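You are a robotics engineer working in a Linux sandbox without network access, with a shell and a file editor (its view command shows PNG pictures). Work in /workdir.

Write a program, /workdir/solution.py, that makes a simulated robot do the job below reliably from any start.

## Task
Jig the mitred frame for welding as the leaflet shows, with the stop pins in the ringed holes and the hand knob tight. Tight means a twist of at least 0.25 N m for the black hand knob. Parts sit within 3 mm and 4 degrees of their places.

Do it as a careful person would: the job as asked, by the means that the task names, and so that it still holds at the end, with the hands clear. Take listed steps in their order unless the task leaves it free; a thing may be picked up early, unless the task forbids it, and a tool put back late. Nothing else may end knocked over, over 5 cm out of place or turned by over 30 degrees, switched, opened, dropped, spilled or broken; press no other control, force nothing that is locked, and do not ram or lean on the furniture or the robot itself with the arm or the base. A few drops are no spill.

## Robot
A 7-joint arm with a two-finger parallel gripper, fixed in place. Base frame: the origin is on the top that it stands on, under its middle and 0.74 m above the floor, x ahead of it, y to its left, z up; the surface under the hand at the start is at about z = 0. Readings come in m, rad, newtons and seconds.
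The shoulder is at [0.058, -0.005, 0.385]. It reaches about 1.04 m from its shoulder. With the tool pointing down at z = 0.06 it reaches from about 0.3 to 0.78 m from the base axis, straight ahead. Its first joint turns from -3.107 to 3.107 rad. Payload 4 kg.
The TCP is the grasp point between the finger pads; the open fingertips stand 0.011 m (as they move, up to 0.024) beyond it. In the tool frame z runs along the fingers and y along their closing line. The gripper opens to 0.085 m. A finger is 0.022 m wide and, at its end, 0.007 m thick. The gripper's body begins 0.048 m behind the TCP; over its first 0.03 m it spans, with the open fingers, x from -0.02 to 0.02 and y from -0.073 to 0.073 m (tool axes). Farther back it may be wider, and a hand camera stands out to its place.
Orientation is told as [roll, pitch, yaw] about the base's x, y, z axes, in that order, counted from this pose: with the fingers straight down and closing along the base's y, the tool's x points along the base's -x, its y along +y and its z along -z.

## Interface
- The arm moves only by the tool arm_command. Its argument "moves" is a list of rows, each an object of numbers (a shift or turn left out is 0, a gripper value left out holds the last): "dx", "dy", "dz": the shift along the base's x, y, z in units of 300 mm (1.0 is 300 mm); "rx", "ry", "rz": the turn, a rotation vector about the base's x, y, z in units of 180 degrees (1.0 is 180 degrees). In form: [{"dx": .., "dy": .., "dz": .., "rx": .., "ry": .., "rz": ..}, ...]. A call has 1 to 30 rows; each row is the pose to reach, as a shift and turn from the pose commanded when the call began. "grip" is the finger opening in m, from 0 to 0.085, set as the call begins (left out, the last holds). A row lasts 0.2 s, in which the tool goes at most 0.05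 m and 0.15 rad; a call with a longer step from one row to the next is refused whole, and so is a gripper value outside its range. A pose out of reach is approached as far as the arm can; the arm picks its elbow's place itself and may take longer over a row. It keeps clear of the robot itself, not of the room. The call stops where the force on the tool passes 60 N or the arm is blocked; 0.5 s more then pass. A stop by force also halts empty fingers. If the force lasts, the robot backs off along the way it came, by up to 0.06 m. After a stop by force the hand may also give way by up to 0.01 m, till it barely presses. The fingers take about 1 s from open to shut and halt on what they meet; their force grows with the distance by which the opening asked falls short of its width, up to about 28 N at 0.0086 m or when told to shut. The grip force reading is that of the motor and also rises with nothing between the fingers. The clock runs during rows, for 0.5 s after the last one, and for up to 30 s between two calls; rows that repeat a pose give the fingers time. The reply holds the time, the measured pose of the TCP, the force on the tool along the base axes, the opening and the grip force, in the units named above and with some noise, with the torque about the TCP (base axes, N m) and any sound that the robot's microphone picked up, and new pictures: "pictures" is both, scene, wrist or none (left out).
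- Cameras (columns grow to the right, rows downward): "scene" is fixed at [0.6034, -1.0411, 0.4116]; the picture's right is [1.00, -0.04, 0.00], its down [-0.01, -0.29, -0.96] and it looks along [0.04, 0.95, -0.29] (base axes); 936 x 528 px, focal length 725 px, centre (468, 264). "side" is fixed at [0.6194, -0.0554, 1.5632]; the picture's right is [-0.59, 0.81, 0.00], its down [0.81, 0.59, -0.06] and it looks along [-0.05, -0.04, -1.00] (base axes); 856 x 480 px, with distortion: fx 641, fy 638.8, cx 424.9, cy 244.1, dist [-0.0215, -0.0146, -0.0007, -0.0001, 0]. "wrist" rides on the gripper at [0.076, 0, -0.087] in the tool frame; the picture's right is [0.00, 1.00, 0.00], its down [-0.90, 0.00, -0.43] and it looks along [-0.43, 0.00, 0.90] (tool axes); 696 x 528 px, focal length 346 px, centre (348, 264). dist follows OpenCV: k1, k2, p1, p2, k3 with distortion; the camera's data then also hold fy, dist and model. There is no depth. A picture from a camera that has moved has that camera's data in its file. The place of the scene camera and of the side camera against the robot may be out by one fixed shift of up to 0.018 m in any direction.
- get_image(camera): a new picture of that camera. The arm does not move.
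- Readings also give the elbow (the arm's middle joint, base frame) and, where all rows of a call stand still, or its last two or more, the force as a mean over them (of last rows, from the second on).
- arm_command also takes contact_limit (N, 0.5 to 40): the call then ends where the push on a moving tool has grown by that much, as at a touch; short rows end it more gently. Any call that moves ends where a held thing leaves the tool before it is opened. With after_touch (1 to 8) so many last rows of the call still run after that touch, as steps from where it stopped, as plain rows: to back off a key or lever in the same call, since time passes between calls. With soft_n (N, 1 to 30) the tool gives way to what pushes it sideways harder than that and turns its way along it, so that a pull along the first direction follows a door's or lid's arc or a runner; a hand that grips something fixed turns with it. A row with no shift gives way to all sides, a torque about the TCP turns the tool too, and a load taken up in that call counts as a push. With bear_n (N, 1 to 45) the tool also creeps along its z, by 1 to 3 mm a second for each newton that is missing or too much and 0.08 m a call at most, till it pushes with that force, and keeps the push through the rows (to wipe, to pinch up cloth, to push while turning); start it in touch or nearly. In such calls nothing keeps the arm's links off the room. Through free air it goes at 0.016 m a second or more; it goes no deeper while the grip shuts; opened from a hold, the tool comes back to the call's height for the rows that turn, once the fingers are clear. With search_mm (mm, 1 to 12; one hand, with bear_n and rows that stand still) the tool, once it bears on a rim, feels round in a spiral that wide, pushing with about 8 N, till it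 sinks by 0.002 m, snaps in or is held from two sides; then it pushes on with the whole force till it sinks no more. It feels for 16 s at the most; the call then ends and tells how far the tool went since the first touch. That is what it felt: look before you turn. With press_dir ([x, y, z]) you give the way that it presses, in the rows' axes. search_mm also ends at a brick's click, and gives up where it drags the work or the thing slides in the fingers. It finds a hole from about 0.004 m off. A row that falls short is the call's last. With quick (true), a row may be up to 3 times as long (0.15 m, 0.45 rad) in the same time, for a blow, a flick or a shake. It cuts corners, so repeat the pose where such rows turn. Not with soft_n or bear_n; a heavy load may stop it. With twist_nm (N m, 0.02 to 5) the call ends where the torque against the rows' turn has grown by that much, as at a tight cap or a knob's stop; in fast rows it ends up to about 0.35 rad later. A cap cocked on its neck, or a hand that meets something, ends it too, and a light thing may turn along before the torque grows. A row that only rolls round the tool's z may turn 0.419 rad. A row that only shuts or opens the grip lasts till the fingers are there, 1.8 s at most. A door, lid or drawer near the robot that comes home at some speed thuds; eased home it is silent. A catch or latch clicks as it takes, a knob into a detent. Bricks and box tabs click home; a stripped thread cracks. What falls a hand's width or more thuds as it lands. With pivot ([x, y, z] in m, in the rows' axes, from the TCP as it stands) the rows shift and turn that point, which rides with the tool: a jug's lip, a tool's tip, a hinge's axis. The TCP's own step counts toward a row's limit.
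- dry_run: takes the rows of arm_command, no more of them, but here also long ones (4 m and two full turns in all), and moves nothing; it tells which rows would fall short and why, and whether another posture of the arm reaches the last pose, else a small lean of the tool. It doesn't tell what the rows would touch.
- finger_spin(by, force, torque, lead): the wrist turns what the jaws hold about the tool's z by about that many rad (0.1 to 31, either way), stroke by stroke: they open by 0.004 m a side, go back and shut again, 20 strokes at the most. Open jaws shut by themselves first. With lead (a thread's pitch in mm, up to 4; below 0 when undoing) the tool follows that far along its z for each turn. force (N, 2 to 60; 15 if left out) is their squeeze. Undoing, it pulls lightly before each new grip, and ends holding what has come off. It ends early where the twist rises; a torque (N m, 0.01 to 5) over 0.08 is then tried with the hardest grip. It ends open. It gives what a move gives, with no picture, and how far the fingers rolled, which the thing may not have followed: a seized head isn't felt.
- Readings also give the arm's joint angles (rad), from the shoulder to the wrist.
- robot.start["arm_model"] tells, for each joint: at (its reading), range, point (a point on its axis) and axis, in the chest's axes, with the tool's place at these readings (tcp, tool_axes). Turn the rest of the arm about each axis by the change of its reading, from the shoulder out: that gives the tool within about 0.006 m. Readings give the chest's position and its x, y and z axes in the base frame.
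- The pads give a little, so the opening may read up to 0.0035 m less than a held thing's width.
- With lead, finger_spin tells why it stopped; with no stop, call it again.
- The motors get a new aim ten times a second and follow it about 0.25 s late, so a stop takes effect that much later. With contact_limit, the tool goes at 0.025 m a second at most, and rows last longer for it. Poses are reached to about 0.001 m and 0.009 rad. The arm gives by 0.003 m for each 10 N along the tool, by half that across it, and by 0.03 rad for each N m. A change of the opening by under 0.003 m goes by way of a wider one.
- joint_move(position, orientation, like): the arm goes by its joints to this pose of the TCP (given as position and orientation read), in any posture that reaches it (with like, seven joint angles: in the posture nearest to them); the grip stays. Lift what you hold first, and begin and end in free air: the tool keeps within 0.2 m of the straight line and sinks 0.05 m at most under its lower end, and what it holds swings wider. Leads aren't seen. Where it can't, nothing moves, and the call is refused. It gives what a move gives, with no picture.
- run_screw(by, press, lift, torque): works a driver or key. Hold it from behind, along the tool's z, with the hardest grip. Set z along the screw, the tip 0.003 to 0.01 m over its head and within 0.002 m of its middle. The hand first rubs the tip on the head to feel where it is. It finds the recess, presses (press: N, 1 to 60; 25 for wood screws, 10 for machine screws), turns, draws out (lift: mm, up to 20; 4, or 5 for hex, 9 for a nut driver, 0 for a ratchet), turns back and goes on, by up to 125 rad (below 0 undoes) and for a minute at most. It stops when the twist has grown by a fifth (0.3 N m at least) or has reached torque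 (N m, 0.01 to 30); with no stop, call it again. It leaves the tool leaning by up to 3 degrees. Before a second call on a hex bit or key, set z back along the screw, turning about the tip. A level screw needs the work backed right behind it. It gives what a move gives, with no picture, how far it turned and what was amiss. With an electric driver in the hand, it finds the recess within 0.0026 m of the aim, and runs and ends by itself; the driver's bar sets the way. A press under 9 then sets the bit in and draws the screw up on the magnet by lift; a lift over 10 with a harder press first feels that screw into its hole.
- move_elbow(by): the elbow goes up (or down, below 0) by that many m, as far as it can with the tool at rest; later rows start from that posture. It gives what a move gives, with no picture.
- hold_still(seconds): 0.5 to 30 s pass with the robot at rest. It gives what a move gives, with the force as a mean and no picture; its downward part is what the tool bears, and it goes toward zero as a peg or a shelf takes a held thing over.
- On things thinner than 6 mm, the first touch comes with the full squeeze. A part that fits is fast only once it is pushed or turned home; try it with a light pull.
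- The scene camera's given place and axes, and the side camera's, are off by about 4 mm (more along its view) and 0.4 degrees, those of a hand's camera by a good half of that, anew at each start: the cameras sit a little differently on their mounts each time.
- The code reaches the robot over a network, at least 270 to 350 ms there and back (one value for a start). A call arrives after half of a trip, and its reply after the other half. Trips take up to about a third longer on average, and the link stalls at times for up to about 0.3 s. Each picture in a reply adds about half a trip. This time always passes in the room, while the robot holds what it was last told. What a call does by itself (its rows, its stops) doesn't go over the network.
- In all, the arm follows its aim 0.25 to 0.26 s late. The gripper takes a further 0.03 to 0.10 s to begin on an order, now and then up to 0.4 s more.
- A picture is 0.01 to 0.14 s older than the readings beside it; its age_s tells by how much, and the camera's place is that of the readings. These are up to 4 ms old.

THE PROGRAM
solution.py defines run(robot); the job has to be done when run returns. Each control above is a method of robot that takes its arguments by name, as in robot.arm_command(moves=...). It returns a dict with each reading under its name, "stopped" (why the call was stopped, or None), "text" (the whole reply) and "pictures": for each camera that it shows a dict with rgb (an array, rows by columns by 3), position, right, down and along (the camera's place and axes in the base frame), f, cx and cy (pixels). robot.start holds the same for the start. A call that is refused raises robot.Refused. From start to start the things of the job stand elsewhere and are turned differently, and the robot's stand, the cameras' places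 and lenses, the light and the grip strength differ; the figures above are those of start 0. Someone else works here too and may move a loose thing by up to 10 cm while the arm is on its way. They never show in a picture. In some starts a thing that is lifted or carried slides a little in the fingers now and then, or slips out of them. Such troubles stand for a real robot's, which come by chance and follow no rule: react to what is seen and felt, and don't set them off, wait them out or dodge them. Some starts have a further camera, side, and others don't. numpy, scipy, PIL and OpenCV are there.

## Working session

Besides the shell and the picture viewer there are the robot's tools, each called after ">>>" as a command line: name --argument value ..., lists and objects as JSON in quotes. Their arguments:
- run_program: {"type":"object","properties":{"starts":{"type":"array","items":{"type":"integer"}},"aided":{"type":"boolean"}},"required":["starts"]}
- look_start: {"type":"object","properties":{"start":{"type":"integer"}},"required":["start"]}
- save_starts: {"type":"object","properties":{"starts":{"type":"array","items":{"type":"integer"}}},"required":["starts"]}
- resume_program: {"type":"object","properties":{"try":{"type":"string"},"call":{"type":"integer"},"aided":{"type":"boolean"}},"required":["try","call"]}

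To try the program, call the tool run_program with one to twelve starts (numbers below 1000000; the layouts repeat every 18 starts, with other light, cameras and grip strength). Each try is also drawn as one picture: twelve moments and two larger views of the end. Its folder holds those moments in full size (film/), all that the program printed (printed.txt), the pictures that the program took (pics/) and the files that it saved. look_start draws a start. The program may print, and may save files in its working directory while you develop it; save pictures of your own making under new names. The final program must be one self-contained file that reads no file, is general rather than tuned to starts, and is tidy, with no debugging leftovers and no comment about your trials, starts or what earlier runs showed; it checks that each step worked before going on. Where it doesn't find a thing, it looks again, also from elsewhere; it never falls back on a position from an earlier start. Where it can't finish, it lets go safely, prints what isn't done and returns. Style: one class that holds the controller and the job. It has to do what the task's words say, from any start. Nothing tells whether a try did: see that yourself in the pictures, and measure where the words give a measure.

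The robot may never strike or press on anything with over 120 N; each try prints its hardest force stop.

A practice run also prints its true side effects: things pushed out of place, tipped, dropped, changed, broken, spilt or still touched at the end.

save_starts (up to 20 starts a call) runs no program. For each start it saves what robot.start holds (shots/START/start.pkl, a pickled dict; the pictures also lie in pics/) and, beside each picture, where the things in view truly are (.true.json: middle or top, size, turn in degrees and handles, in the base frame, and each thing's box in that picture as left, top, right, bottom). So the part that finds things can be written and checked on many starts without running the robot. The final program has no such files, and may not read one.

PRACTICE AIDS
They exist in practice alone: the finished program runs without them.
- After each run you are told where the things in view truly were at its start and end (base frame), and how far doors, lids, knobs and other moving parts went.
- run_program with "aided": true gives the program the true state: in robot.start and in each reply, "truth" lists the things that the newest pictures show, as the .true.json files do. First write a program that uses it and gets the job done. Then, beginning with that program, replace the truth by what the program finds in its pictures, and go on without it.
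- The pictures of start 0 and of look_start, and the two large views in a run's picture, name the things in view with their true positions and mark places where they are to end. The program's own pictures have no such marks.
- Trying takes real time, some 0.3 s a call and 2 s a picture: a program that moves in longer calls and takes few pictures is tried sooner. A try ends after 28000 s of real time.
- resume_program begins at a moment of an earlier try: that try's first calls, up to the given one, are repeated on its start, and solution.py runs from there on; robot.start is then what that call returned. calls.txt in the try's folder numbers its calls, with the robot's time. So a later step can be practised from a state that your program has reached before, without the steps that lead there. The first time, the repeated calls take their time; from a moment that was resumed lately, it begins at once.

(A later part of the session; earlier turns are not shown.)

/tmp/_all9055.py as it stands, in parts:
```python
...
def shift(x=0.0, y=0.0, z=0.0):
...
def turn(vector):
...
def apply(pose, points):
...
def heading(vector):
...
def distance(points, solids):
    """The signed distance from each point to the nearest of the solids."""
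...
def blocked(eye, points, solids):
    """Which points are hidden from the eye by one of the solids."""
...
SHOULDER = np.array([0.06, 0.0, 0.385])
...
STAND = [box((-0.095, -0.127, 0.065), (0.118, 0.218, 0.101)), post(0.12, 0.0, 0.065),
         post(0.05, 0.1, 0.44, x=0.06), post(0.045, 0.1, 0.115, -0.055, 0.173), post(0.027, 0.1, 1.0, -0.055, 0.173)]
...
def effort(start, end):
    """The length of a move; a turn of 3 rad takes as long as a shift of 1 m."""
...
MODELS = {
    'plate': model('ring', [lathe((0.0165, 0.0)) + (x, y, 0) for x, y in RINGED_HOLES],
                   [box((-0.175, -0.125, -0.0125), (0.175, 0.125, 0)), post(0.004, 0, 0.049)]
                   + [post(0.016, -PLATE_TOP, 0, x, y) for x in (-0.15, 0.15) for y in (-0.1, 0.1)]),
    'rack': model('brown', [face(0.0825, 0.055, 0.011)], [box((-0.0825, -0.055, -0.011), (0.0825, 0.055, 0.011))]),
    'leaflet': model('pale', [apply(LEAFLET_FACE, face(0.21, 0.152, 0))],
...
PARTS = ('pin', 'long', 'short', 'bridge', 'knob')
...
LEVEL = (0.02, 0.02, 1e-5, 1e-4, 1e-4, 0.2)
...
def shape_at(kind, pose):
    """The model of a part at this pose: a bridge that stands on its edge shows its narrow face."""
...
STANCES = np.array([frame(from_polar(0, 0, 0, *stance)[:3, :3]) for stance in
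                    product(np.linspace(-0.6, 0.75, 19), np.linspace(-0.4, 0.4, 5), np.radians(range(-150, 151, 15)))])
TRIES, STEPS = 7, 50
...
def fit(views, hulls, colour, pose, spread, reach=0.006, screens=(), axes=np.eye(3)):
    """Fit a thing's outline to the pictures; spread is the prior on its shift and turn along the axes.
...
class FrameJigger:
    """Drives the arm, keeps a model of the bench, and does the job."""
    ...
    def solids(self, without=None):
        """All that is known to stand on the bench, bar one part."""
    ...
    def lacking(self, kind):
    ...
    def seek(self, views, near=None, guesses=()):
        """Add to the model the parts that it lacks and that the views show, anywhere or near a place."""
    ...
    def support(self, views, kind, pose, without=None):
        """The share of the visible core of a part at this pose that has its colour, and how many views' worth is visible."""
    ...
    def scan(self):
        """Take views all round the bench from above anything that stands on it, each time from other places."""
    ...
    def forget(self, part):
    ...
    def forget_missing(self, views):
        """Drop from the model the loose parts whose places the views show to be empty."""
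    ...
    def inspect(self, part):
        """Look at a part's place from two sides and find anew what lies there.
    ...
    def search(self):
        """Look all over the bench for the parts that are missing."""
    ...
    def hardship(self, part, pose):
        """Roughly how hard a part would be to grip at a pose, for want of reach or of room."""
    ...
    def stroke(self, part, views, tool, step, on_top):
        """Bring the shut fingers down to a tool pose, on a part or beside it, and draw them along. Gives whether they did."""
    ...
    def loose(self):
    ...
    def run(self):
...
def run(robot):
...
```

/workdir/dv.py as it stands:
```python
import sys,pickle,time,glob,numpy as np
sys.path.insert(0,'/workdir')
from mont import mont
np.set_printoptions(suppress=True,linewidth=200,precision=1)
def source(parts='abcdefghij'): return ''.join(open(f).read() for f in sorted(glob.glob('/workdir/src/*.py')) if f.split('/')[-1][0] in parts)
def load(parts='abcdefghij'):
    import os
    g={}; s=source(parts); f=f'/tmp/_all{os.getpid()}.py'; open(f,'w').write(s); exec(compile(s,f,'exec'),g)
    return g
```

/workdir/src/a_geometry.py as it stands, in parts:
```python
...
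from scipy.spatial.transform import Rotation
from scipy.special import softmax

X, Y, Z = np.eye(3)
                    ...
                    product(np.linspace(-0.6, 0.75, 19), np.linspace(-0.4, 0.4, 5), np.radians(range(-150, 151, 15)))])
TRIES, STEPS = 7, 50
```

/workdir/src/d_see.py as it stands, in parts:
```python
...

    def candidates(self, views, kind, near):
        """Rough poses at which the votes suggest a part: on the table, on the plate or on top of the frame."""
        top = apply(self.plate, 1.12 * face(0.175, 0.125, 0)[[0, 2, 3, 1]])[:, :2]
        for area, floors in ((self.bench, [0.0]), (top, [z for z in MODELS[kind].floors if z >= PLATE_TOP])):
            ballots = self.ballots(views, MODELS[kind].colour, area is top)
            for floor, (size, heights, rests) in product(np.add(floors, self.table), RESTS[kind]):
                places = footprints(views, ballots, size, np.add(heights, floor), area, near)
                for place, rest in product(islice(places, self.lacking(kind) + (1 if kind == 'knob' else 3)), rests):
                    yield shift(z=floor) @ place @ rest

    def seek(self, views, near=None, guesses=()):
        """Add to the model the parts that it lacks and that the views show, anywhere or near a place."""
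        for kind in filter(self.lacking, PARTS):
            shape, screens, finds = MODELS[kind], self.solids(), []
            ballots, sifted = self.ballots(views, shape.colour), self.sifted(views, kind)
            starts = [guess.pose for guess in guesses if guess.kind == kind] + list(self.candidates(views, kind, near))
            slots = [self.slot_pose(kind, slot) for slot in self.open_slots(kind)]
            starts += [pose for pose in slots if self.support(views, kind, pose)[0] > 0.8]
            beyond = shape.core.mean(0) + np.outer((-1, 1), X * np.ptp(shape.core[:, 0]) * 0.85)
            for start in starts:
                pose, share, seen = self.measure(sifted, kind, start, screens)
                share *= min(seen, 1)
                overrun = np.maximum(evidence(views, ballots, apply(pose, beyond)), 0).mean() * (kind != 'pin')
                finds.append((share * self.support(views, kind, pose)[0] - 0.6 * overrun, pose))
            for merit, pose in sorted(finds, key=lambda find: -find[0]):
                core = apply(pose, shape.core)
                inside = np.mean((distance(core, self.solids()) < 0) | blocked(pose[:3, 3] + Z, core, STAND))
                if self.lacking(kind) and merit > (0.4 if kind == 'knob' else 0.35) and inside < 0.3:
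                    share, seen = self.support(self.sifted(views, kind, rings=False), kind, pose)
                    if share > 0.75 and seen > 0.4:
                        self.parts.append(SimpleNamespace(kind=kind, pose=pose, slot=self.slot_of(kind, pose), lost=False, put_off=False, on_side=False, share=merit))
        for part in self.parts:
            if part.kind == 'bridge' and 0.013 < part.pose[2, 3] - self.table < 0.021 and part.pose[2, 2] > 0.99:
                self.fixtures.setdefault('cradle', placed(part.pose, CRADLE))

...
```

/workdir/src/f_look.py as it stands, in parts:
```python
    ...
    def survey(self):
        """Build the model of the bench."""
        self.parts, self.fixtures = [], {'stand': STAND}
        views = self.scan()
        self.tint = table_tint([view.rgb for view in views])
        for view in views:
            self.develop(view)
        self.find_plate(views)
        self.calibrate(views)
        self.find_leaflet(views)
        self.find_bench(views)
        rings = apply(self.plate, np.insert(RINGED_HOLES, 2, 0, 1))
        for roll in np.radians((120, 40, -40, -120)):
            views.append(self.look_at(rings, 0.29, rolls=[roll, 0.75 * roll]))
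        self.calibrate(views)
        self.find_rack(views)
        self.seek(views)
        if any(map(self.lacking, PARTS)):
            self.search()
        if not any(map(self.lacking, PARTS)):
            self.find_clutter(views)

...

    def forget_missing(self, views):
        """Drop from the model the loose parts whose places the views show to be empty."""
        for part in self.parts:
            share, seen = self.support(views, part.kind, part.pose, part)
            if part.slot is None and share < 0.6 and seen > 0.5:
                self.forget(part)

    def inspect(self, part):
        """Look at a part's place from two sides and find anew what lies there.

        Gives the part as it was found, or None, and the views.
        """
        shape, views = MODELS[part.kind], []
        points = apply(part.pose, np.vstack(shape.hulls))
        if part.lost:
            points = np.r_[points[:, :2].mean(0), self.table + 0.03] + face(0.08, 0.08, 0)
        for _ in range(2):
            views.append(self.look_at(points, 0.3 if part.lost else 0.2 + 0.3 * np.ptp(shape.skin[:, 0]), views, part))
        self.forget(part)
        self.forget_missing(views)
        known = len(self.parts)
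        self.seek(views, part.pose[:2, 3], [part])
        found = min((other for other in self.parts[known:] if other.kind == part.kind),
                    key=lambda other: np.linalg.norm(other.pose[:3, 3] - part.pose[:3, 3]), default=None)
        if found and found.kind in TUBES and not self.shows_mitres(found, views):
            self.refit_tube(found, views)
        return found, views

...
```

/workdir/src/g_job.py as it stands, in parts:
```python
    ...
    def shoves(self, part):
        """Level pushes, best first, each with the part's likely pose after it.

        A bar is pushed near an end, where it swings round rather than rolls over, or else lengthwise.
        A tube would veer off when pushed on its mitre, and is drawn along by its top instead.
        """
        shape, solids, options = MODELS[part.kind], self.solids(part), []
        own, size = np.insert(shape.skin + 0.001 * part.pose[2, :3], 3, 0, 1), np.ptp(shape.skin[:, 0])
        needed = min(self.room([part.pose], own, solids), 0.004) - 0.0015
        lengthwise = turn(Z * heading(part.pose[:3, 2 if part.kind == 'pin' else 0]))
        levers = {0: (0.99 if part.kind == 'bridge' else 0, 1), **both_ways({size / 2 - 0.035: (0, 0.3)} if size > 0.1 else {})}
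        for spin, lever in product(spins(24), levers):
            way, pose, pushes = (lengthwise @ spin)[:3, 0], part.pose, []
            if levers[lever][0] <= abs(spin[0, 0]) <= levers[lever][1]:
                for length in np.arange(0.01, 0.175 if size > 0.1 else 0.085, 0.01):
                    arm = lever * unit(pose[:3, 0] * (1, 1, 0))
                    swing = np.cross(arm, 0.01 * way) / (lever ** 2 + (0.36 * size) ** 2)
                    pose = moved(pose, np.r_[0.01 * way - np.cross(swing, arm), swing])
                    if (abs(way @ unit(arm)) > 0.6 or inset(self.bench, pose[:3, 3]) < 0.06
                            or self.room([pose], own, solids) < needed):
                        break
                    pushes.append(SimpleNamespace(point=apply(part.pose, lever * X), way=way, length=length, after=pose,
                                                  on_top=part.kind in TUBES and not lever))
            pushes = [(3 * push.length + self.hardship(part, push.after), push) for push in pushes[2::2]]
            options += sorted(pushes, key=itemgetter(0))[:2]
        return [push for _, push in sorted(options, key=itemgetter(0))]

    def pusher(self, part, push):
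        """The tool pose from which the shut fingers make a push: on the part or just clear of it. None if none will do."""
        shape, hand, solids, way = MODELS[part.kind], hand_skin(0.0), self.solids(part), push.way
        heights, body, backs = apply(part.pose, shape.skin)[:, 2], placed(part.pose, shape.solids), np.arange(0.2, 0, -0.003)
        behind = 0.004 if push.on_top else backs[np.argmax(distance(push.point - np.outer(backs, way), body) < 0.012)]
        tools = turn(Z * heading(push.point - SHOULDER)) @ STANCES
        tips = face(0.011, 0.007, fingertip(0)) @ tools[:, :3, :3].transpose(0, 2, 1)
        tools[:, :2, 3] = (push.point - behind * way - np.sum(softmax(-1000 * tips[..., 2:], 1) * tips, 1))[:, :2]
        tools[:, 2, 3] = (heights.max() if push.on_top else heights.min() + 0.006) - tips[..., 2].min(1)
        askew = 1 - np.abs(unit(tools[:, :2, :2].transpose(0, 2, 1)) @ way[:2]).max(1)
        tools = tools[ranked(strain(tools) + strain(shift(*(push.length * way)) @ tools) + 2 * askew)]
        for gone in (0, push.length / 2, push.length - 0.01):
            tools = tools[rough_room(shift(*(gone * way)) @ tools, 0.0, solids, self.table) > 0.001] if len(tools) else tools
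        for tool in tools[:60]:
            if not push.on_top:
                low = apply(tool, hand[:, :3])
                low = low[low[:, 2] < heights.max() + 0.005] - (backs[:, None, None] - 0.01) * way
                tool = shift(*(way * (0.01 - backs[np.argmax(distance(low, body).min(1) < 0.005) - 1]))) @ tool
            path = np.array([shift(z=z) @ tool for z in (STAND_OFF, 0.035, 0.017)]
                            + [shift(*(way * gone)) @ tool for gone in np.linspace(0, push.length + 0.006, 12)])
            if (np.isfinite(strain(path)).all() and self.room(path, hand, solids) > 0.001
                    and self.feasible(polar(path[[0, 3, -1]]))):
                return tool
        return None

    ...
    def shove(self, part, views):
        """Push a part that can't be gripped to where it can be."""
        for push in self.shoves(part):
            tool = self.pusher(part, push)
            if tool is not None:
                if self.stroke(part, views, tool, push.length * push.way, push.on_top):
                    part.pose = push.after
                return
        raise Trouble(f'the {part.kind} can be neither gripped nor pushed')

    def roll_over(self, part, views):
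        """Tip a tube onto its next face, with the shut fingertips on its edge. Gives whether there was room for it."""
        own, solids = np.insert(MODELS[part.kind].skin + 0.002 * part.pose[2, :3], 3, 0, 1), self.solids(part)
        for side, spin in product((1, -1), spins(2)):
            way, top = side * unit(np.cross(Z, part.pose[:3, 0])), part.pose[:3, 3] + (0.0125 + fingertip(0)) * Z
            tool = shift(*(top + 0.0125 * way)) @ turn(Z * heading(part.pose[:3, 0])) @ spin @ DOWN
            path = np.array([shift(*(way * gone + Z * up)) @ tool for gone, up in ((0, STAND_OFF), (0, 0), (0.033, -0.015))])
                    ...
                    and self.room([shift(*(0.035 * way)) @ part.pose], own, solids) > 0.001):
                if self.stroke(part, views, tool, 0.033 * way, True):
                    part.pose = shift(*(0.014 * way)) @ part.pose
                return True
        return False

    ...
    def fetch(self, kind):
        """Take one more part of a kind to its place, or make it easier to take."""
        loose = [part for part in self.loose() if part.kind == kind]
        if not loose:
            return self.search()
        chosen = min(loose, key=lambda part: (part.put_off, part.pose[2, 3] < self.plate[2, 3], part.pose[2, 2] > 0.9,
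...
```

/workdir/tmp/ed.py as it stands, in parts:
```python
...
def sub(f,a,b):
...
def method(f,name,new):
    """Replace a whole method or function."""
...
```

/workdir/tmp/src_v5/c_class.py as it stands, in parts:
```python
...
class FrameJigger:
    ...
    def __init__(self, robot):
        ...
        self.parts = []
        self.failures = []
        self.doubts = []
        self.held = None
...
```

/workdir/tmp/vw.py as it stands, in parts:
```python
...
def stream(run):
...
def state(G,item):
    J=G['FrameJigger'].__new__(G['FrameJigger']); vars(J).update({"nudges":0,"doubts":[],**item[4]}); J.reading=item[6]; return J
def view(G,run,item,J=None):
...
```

View /workdir/tmp/o.png

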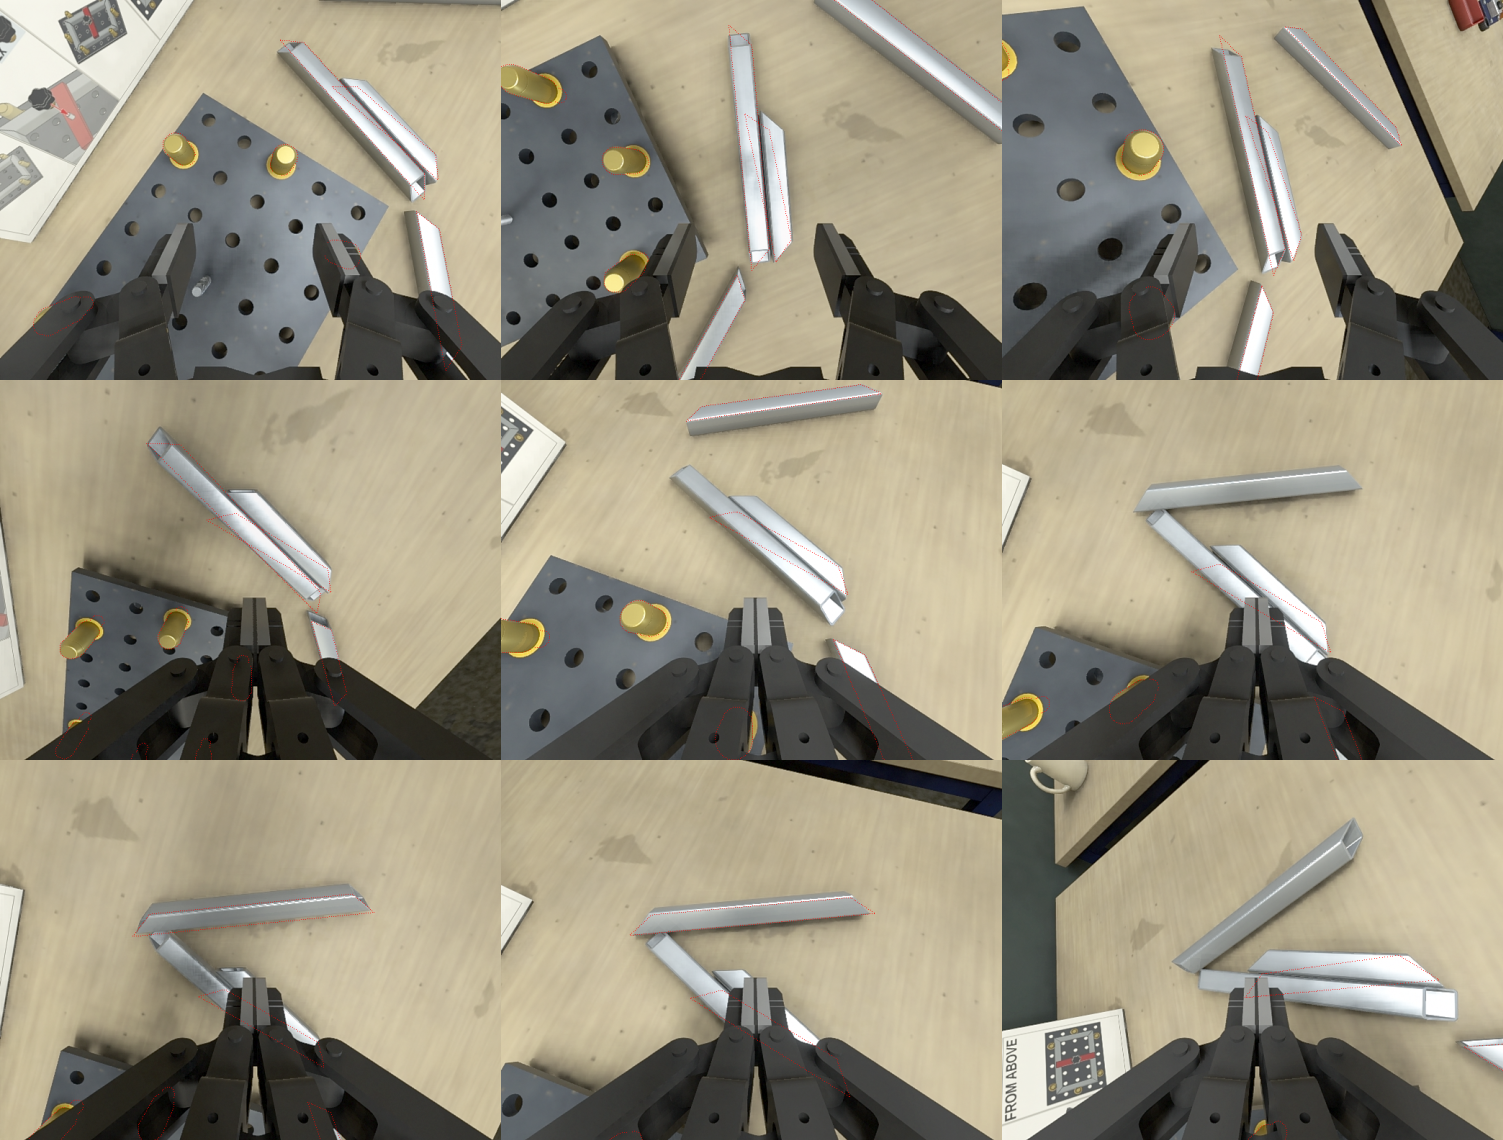

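```bash
cd /workdir/tmp; export OMP_NUM_THREADS=1; cat > e1.py <<'EOF'
from ed import *
sub(D,"""                core = apply(pose, shape.core)
                inside = np.mean((distance(core, self.solids()) < 0) | blocked(pose[:3, 3] + Z, core, STAND))
                if self.lacking(kind) and merit > (0.4 if kind == 'knob' else 0.35) and inside < 0.3:
""","""                if merit > (0.4 if kind == 'knob' else 0.35) and self.admits(kind, pose):
""")
sub(D,"""    def candidates(self""","""    def admits(self, kind, pose):
        \"\"\"Whether the model lacks a part of this kind and has room for it at this pose.\"\"\"
        core = apply(pose, MODELS[kind].core)
        taken = (distance(core, self.solids()) < 0) | blocked(pose[:3, 3] + Z, core, STAND)
        return self.lacking(kind) > 0 and taken.mean() < 0.3

    def candidates(self""")
method(F,'forget_missing','''
    def doubtful(self, views, part):
        """Whether the views show a part's place, and its colour or its outline isn't there."""
        share, seen = self.support(views, part.kind, part.pose, part)
        if seen < 0.5 or share < 0.6:
            return seen >= 0.5
        shape, sifted = shape_at(part.kind, part.pose), self.sifted(views, part.kind, part)
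        pose, share, seen = fit(sifted, shape.hulls, shape.colour, part.pose, LEVEL, 0.003, self.solids(part))
        return seen > 1 and (share < 0.45 or effort(pose, part.pose) > 0.005)

    def revise(self, views, near=None, guesses=()):
        """Find anew the loose parts that seem to have been moved, and those that the model lacks. Gives the finds."""
        doubted = [part for part in self.loose() if not part.lost and self.doubtful(views, part)]
        for part in doubted:
            self.forget(part)
        known = len(self.parts)
        self.seek(views, near, [*guesses, *doubted])
        finds = self.parts[known:]
        for part in doubted:
            if self.admits(part.kind, part.pose) and self.support(views, part.kind, part.pose)[0] > 0.6:
                self.parts.append(part)
        return finds
''')
sub(F,"""        self.forget_missing(views)
        known = len(self.parts)
        self.seek(views, part.pose[:2, 3], [part])
        found = min((other for other in self.parts[known:] if other.kind == part.kind),""","""        found = min((other for other in self.revise(views, part.pose[:2, 3], [part]) if other.kind == part.kind),""")
sub(F,"""        views = self.scan()
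        self.forget_missing(views)
        self.seek(views)
""","""        self.revise(self.scan())
        self.counted = len(self.parts)
""")
sub(F,"""        self.seek(views)
        if any(map(self.lacking, PARTS)):""","""        self.seek(views)
        self.counted = len(self.parts)
        if any(map(self.lacking, PARTS)):""")
sub(C,"""        self.failures = []
""","""        self.counted = 0
        self.failures = []
        self.pushed = []
""")
sub(G,"        if not loose:\n","        if not loose or len(self.parts) < self.counted:\n")
sub(A,"TRIES, STEPS = 7, 50","TRIES, STEPS = 7, 80")
sub(A,"from scipy.special import softmax\n","")
sub(G,"""        tools[:, :2, 3] = (push.point - behind * way - np.sum(softmax(-1000 * tips[..., 2:], 1) * tips, 1))[:, :2]
""","""        tools[:, :2, 3] = (push.point - behind * way - tips.mean(1))[:, :2]
""")
sub(G,"""        tools = turn(Z * heading(push.point - SHOULDER)) @ STANCES
""","""        tools = turn(Z * heading(push.point - SHOULDER)) @ STANCES[STANCES[:, 2, 2] < -0.996 * push.on_top]
""")
sub(G,"is drawn along by its top instead.","is drawn along by its top instead, with the tool upright.")
sub(G,"""            pushes = [(3 * push.length + self.hardship(part, push.after), push) for push in pushes[2::2]]
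""","""            in_vain = sum(np.linalg.norm(point - apply(part.pose, lever * X)) < 0.015 for point in self.pushed)
            pushes = [(3 * push.length + self.hardship(part, push.after) + in_vain, push) for push in pushes[2::2]]
""")
sub(G,"""                    part.pose = push.after
                return
""","""                    part.pose = push.after
                return self.pushed.append(push.point)
""")
sub(G,"""                if self.stroke(part, views, tool, 0.033 * way, True):
                    part.pose = shift(*(0.014 * way)) @ part.pose
                return True
""","""                if not self.stroke(part, views, tool, 0.033 * way, True):
                    return False
                part.pose = shift(*(0.014 * way)) @ part.pose
                return True
""")
sub(G,"Gives whether there was room for it.","Gives whether that could be done.")
EOF
python3 e1.py; sed -i 's/{"nudges":0,"doubts":\[\],/{"nudges":0,"doubts":[],"pushed":[],"counted":12,/' vw.py; cat > t35.py <<'EOF'
# replay every inspection of runs and report what revise doubted: python3 t35.py run[:from-to]...
from vw import *
import re,time
G=dv.load(); globals().update(G)
np.set_printoptions(suppress=True,precision=1,linewidth=200)
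d0=FrameJigger.doubtful
for a in sys.argv[1:]:
    r,_,rg=a.partition(':'); lo,hi=map(int,(rg or '0-999').split('-'))
    S=stream(r)
    for line in open(f'/workdir/runs/{r}/dev.txt'):
        m=re.search(r'v(\d+)\] inspect (\w+) \(([^)]*)\) ',line)
        if not m or not lo<=int(m[1])<=hi: continue
        n=int(m[1]); kind=m[2]; J=state(G,S[n-1])
        for p in J.parts: vars(p).setdefault('on_side',False)
        part=min([p for p in J.parts if p.kind==kind],key=lambda p:np.linalg.norm(p.pose[:3,3]*1000-eval(m[3])))
        V=[view(G,r,S[k-1],J) for k in (n-1,n)]; it=iter(V)
        J.look_at=lambda *a,**k: next(it)
        def err(p):
            T=[t for k in (n-2,n-1) for t in S[k][5] if p.kind in t['name']]
            return round(min([np.linalg.norm(p.pose[:3,3]-t['centre']) for t in T]+[1])*1000,1)
        D=[]
        J.doubtful=lambda v,p: (lambda o:(D.append((p.kind,err(p))) if o else 0,o)[1])(d0(J,v,p))
        before=list(J.parts); t0=time.time(); f,_=J.inspect(part)
        new=[(p.kind,err(p),round(float(p.share),2),'SIDE'*p.on_side) for p in J.parts if not any(p is q for q in before)]
        bad=[(p.kind,err(p)) for p in J.parts if 4<err(p)<60 and any(p is q for q in before)]
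        if D or f is None or bad or len(J.parts)<12: print(r,n,kind,'NOT FOUND'*(f is None),'doubted',D,'new',new,'stale',bad,len(J.parts),f'{time.time()-t0:.0f}s',flush=True)
EOF
timeout 570 python3 t35.py 024_start66:0-70 024_start65:0-72
```

```text
024_start66 24 pin  doubted [('pin', np.float64(0.9))] new [('pin', np.float64(0.8), 0.95, ''), ('pin', np.float64(0.9), 0.93, '')] stale [] 12 1s
024_start66 28 pin  doubted [('pin', np.float64(0.7))] new [('pin', np.float64(0.8), 0.98, ''), ('pin', np.float64(0.9), 0.9, '')] stale [] 12 1s
024_start66 48 long  doubted [('short', np.float64(7.9))] new [('long', np.float64(3.1), 0.68, 'SIDE'), ('short', np.float64(0.3), 0.84, '')] stale [] 12 6s
024_start66 50 long  doubted [('short', np.float64(7.9))] new [('long', np.float64(3.0), 0.64, 'SIDE'), ('short', np.float64(0.4), 0.87, '')] stale [] 12 6s
024_start66 53 long  doubted [('short', np.float64(16.4))] new [('long', np.float64(0.8), 0.6, 'SIDE'), ('short', np.float64(0.9), 0.72, '')] stale [] 12 6s
024_start66 55 long  doubted [] new [('long', np.float64(1.3), 0.76, '')] stale [('short', np.float64(16.4))] 11 0s
024_start66 58 long  doubted [] new [('long', np.float64(1.5), 0.76, '')] stale [('short', np.float64(16.4))] 11 0s
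024_start66 61 long  doubted [] new [('long', np.float64(0.9), 0.75, '')] stale [('short', np.float64(16.4))] 11 0s
024_start66 64 long  doubted [('short', np.float64(16.4))] new [('long', np.float64(1.6), 0.67, 'SIDE'), ('long', np.float64(0.6), 0.6, ''), ('short', np.float64(1.6), 0.86, '')] stale [] 12 4s
024_start66 67 long NOT FOUND doubted [('short', np.float64(16.4))] new [('short', np.float64(1.8), 0.83, '')] stale [] 10 1s
024_start65 18 pin  doubted [('knob', np.float64(1.0))] new [('pin', np.float64(0.5), 0.94, ''), ('knob', np.float64(2.3), 0.71, '')] stale [] 12 1s
```

```bash
cd /workdir; ls; wc -l src/*; cat build.py; ls runs | tail -20
```

```text
__pycache__
build.py
devlib.py
dv.py
exp1.py
hooks.py
mont.py
montage.py
pics
runs
shots
solution.py
src
start0
tmp
truth.py
x_drag.py
x_drop.py
x_tubes.py
  416 src/a_geometry.py
  266 src/b_vision.py
   36 src/c_class.py
  249 src/d_see.py
  139 src/e_move.py
  146 src/f_look.py
  547 src/g_job.py
 1799 total
import sys,dv
s=dv.source()
if 'final' not in sys.argv: s+=open('hooks.py').read()
for extra in sys.argv[1:]:
    if extra.endswith('.py'): s+=open(extra).read()
    if ':' in extra:
        run,call=extra.split(':')
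        s+=f"""
_init0 = FrameJigger.__init__
def _init1(J, robot):
    if robot.start['time_s'] < 1: return _init0(J, robot)
    if 'wrist' not in (robot.start.get('pictures') or {{}}):
        robot.start = robot.arm_command(moves=[{{}}], pictures='wrist')
    _init0(J, robot)
    f = open('/workdir/runs/{run}/steps.pkl', 'rb')
    while True:
        calls, t, state = _pk.load(f)
        if calls == {call}: break
    vars(J).update(state); _S.calls += calls; _LIMIT.time += t
    FrameJigger.survey = FrameJigger.lay_out = lambda J: None
    globals().get('_DROP', {{}}).update(long=0, short=0, bridge=0)
FrameJigger.__init__ = _init1
"""
open('solution.py','w').write(s); compile(s,'solution.py','exec'); print(len(dv.source().splitlines()),'lines')
014_start23
015_start36
015_start42
016_start36
016_start38
017_start38
017_start42
018_start54
018_start59
019_start77
019_start81
020_start37
020_start56
021_start56
022_start60
022_start70
023_start78
023_start83
024_start65
024_start66
```

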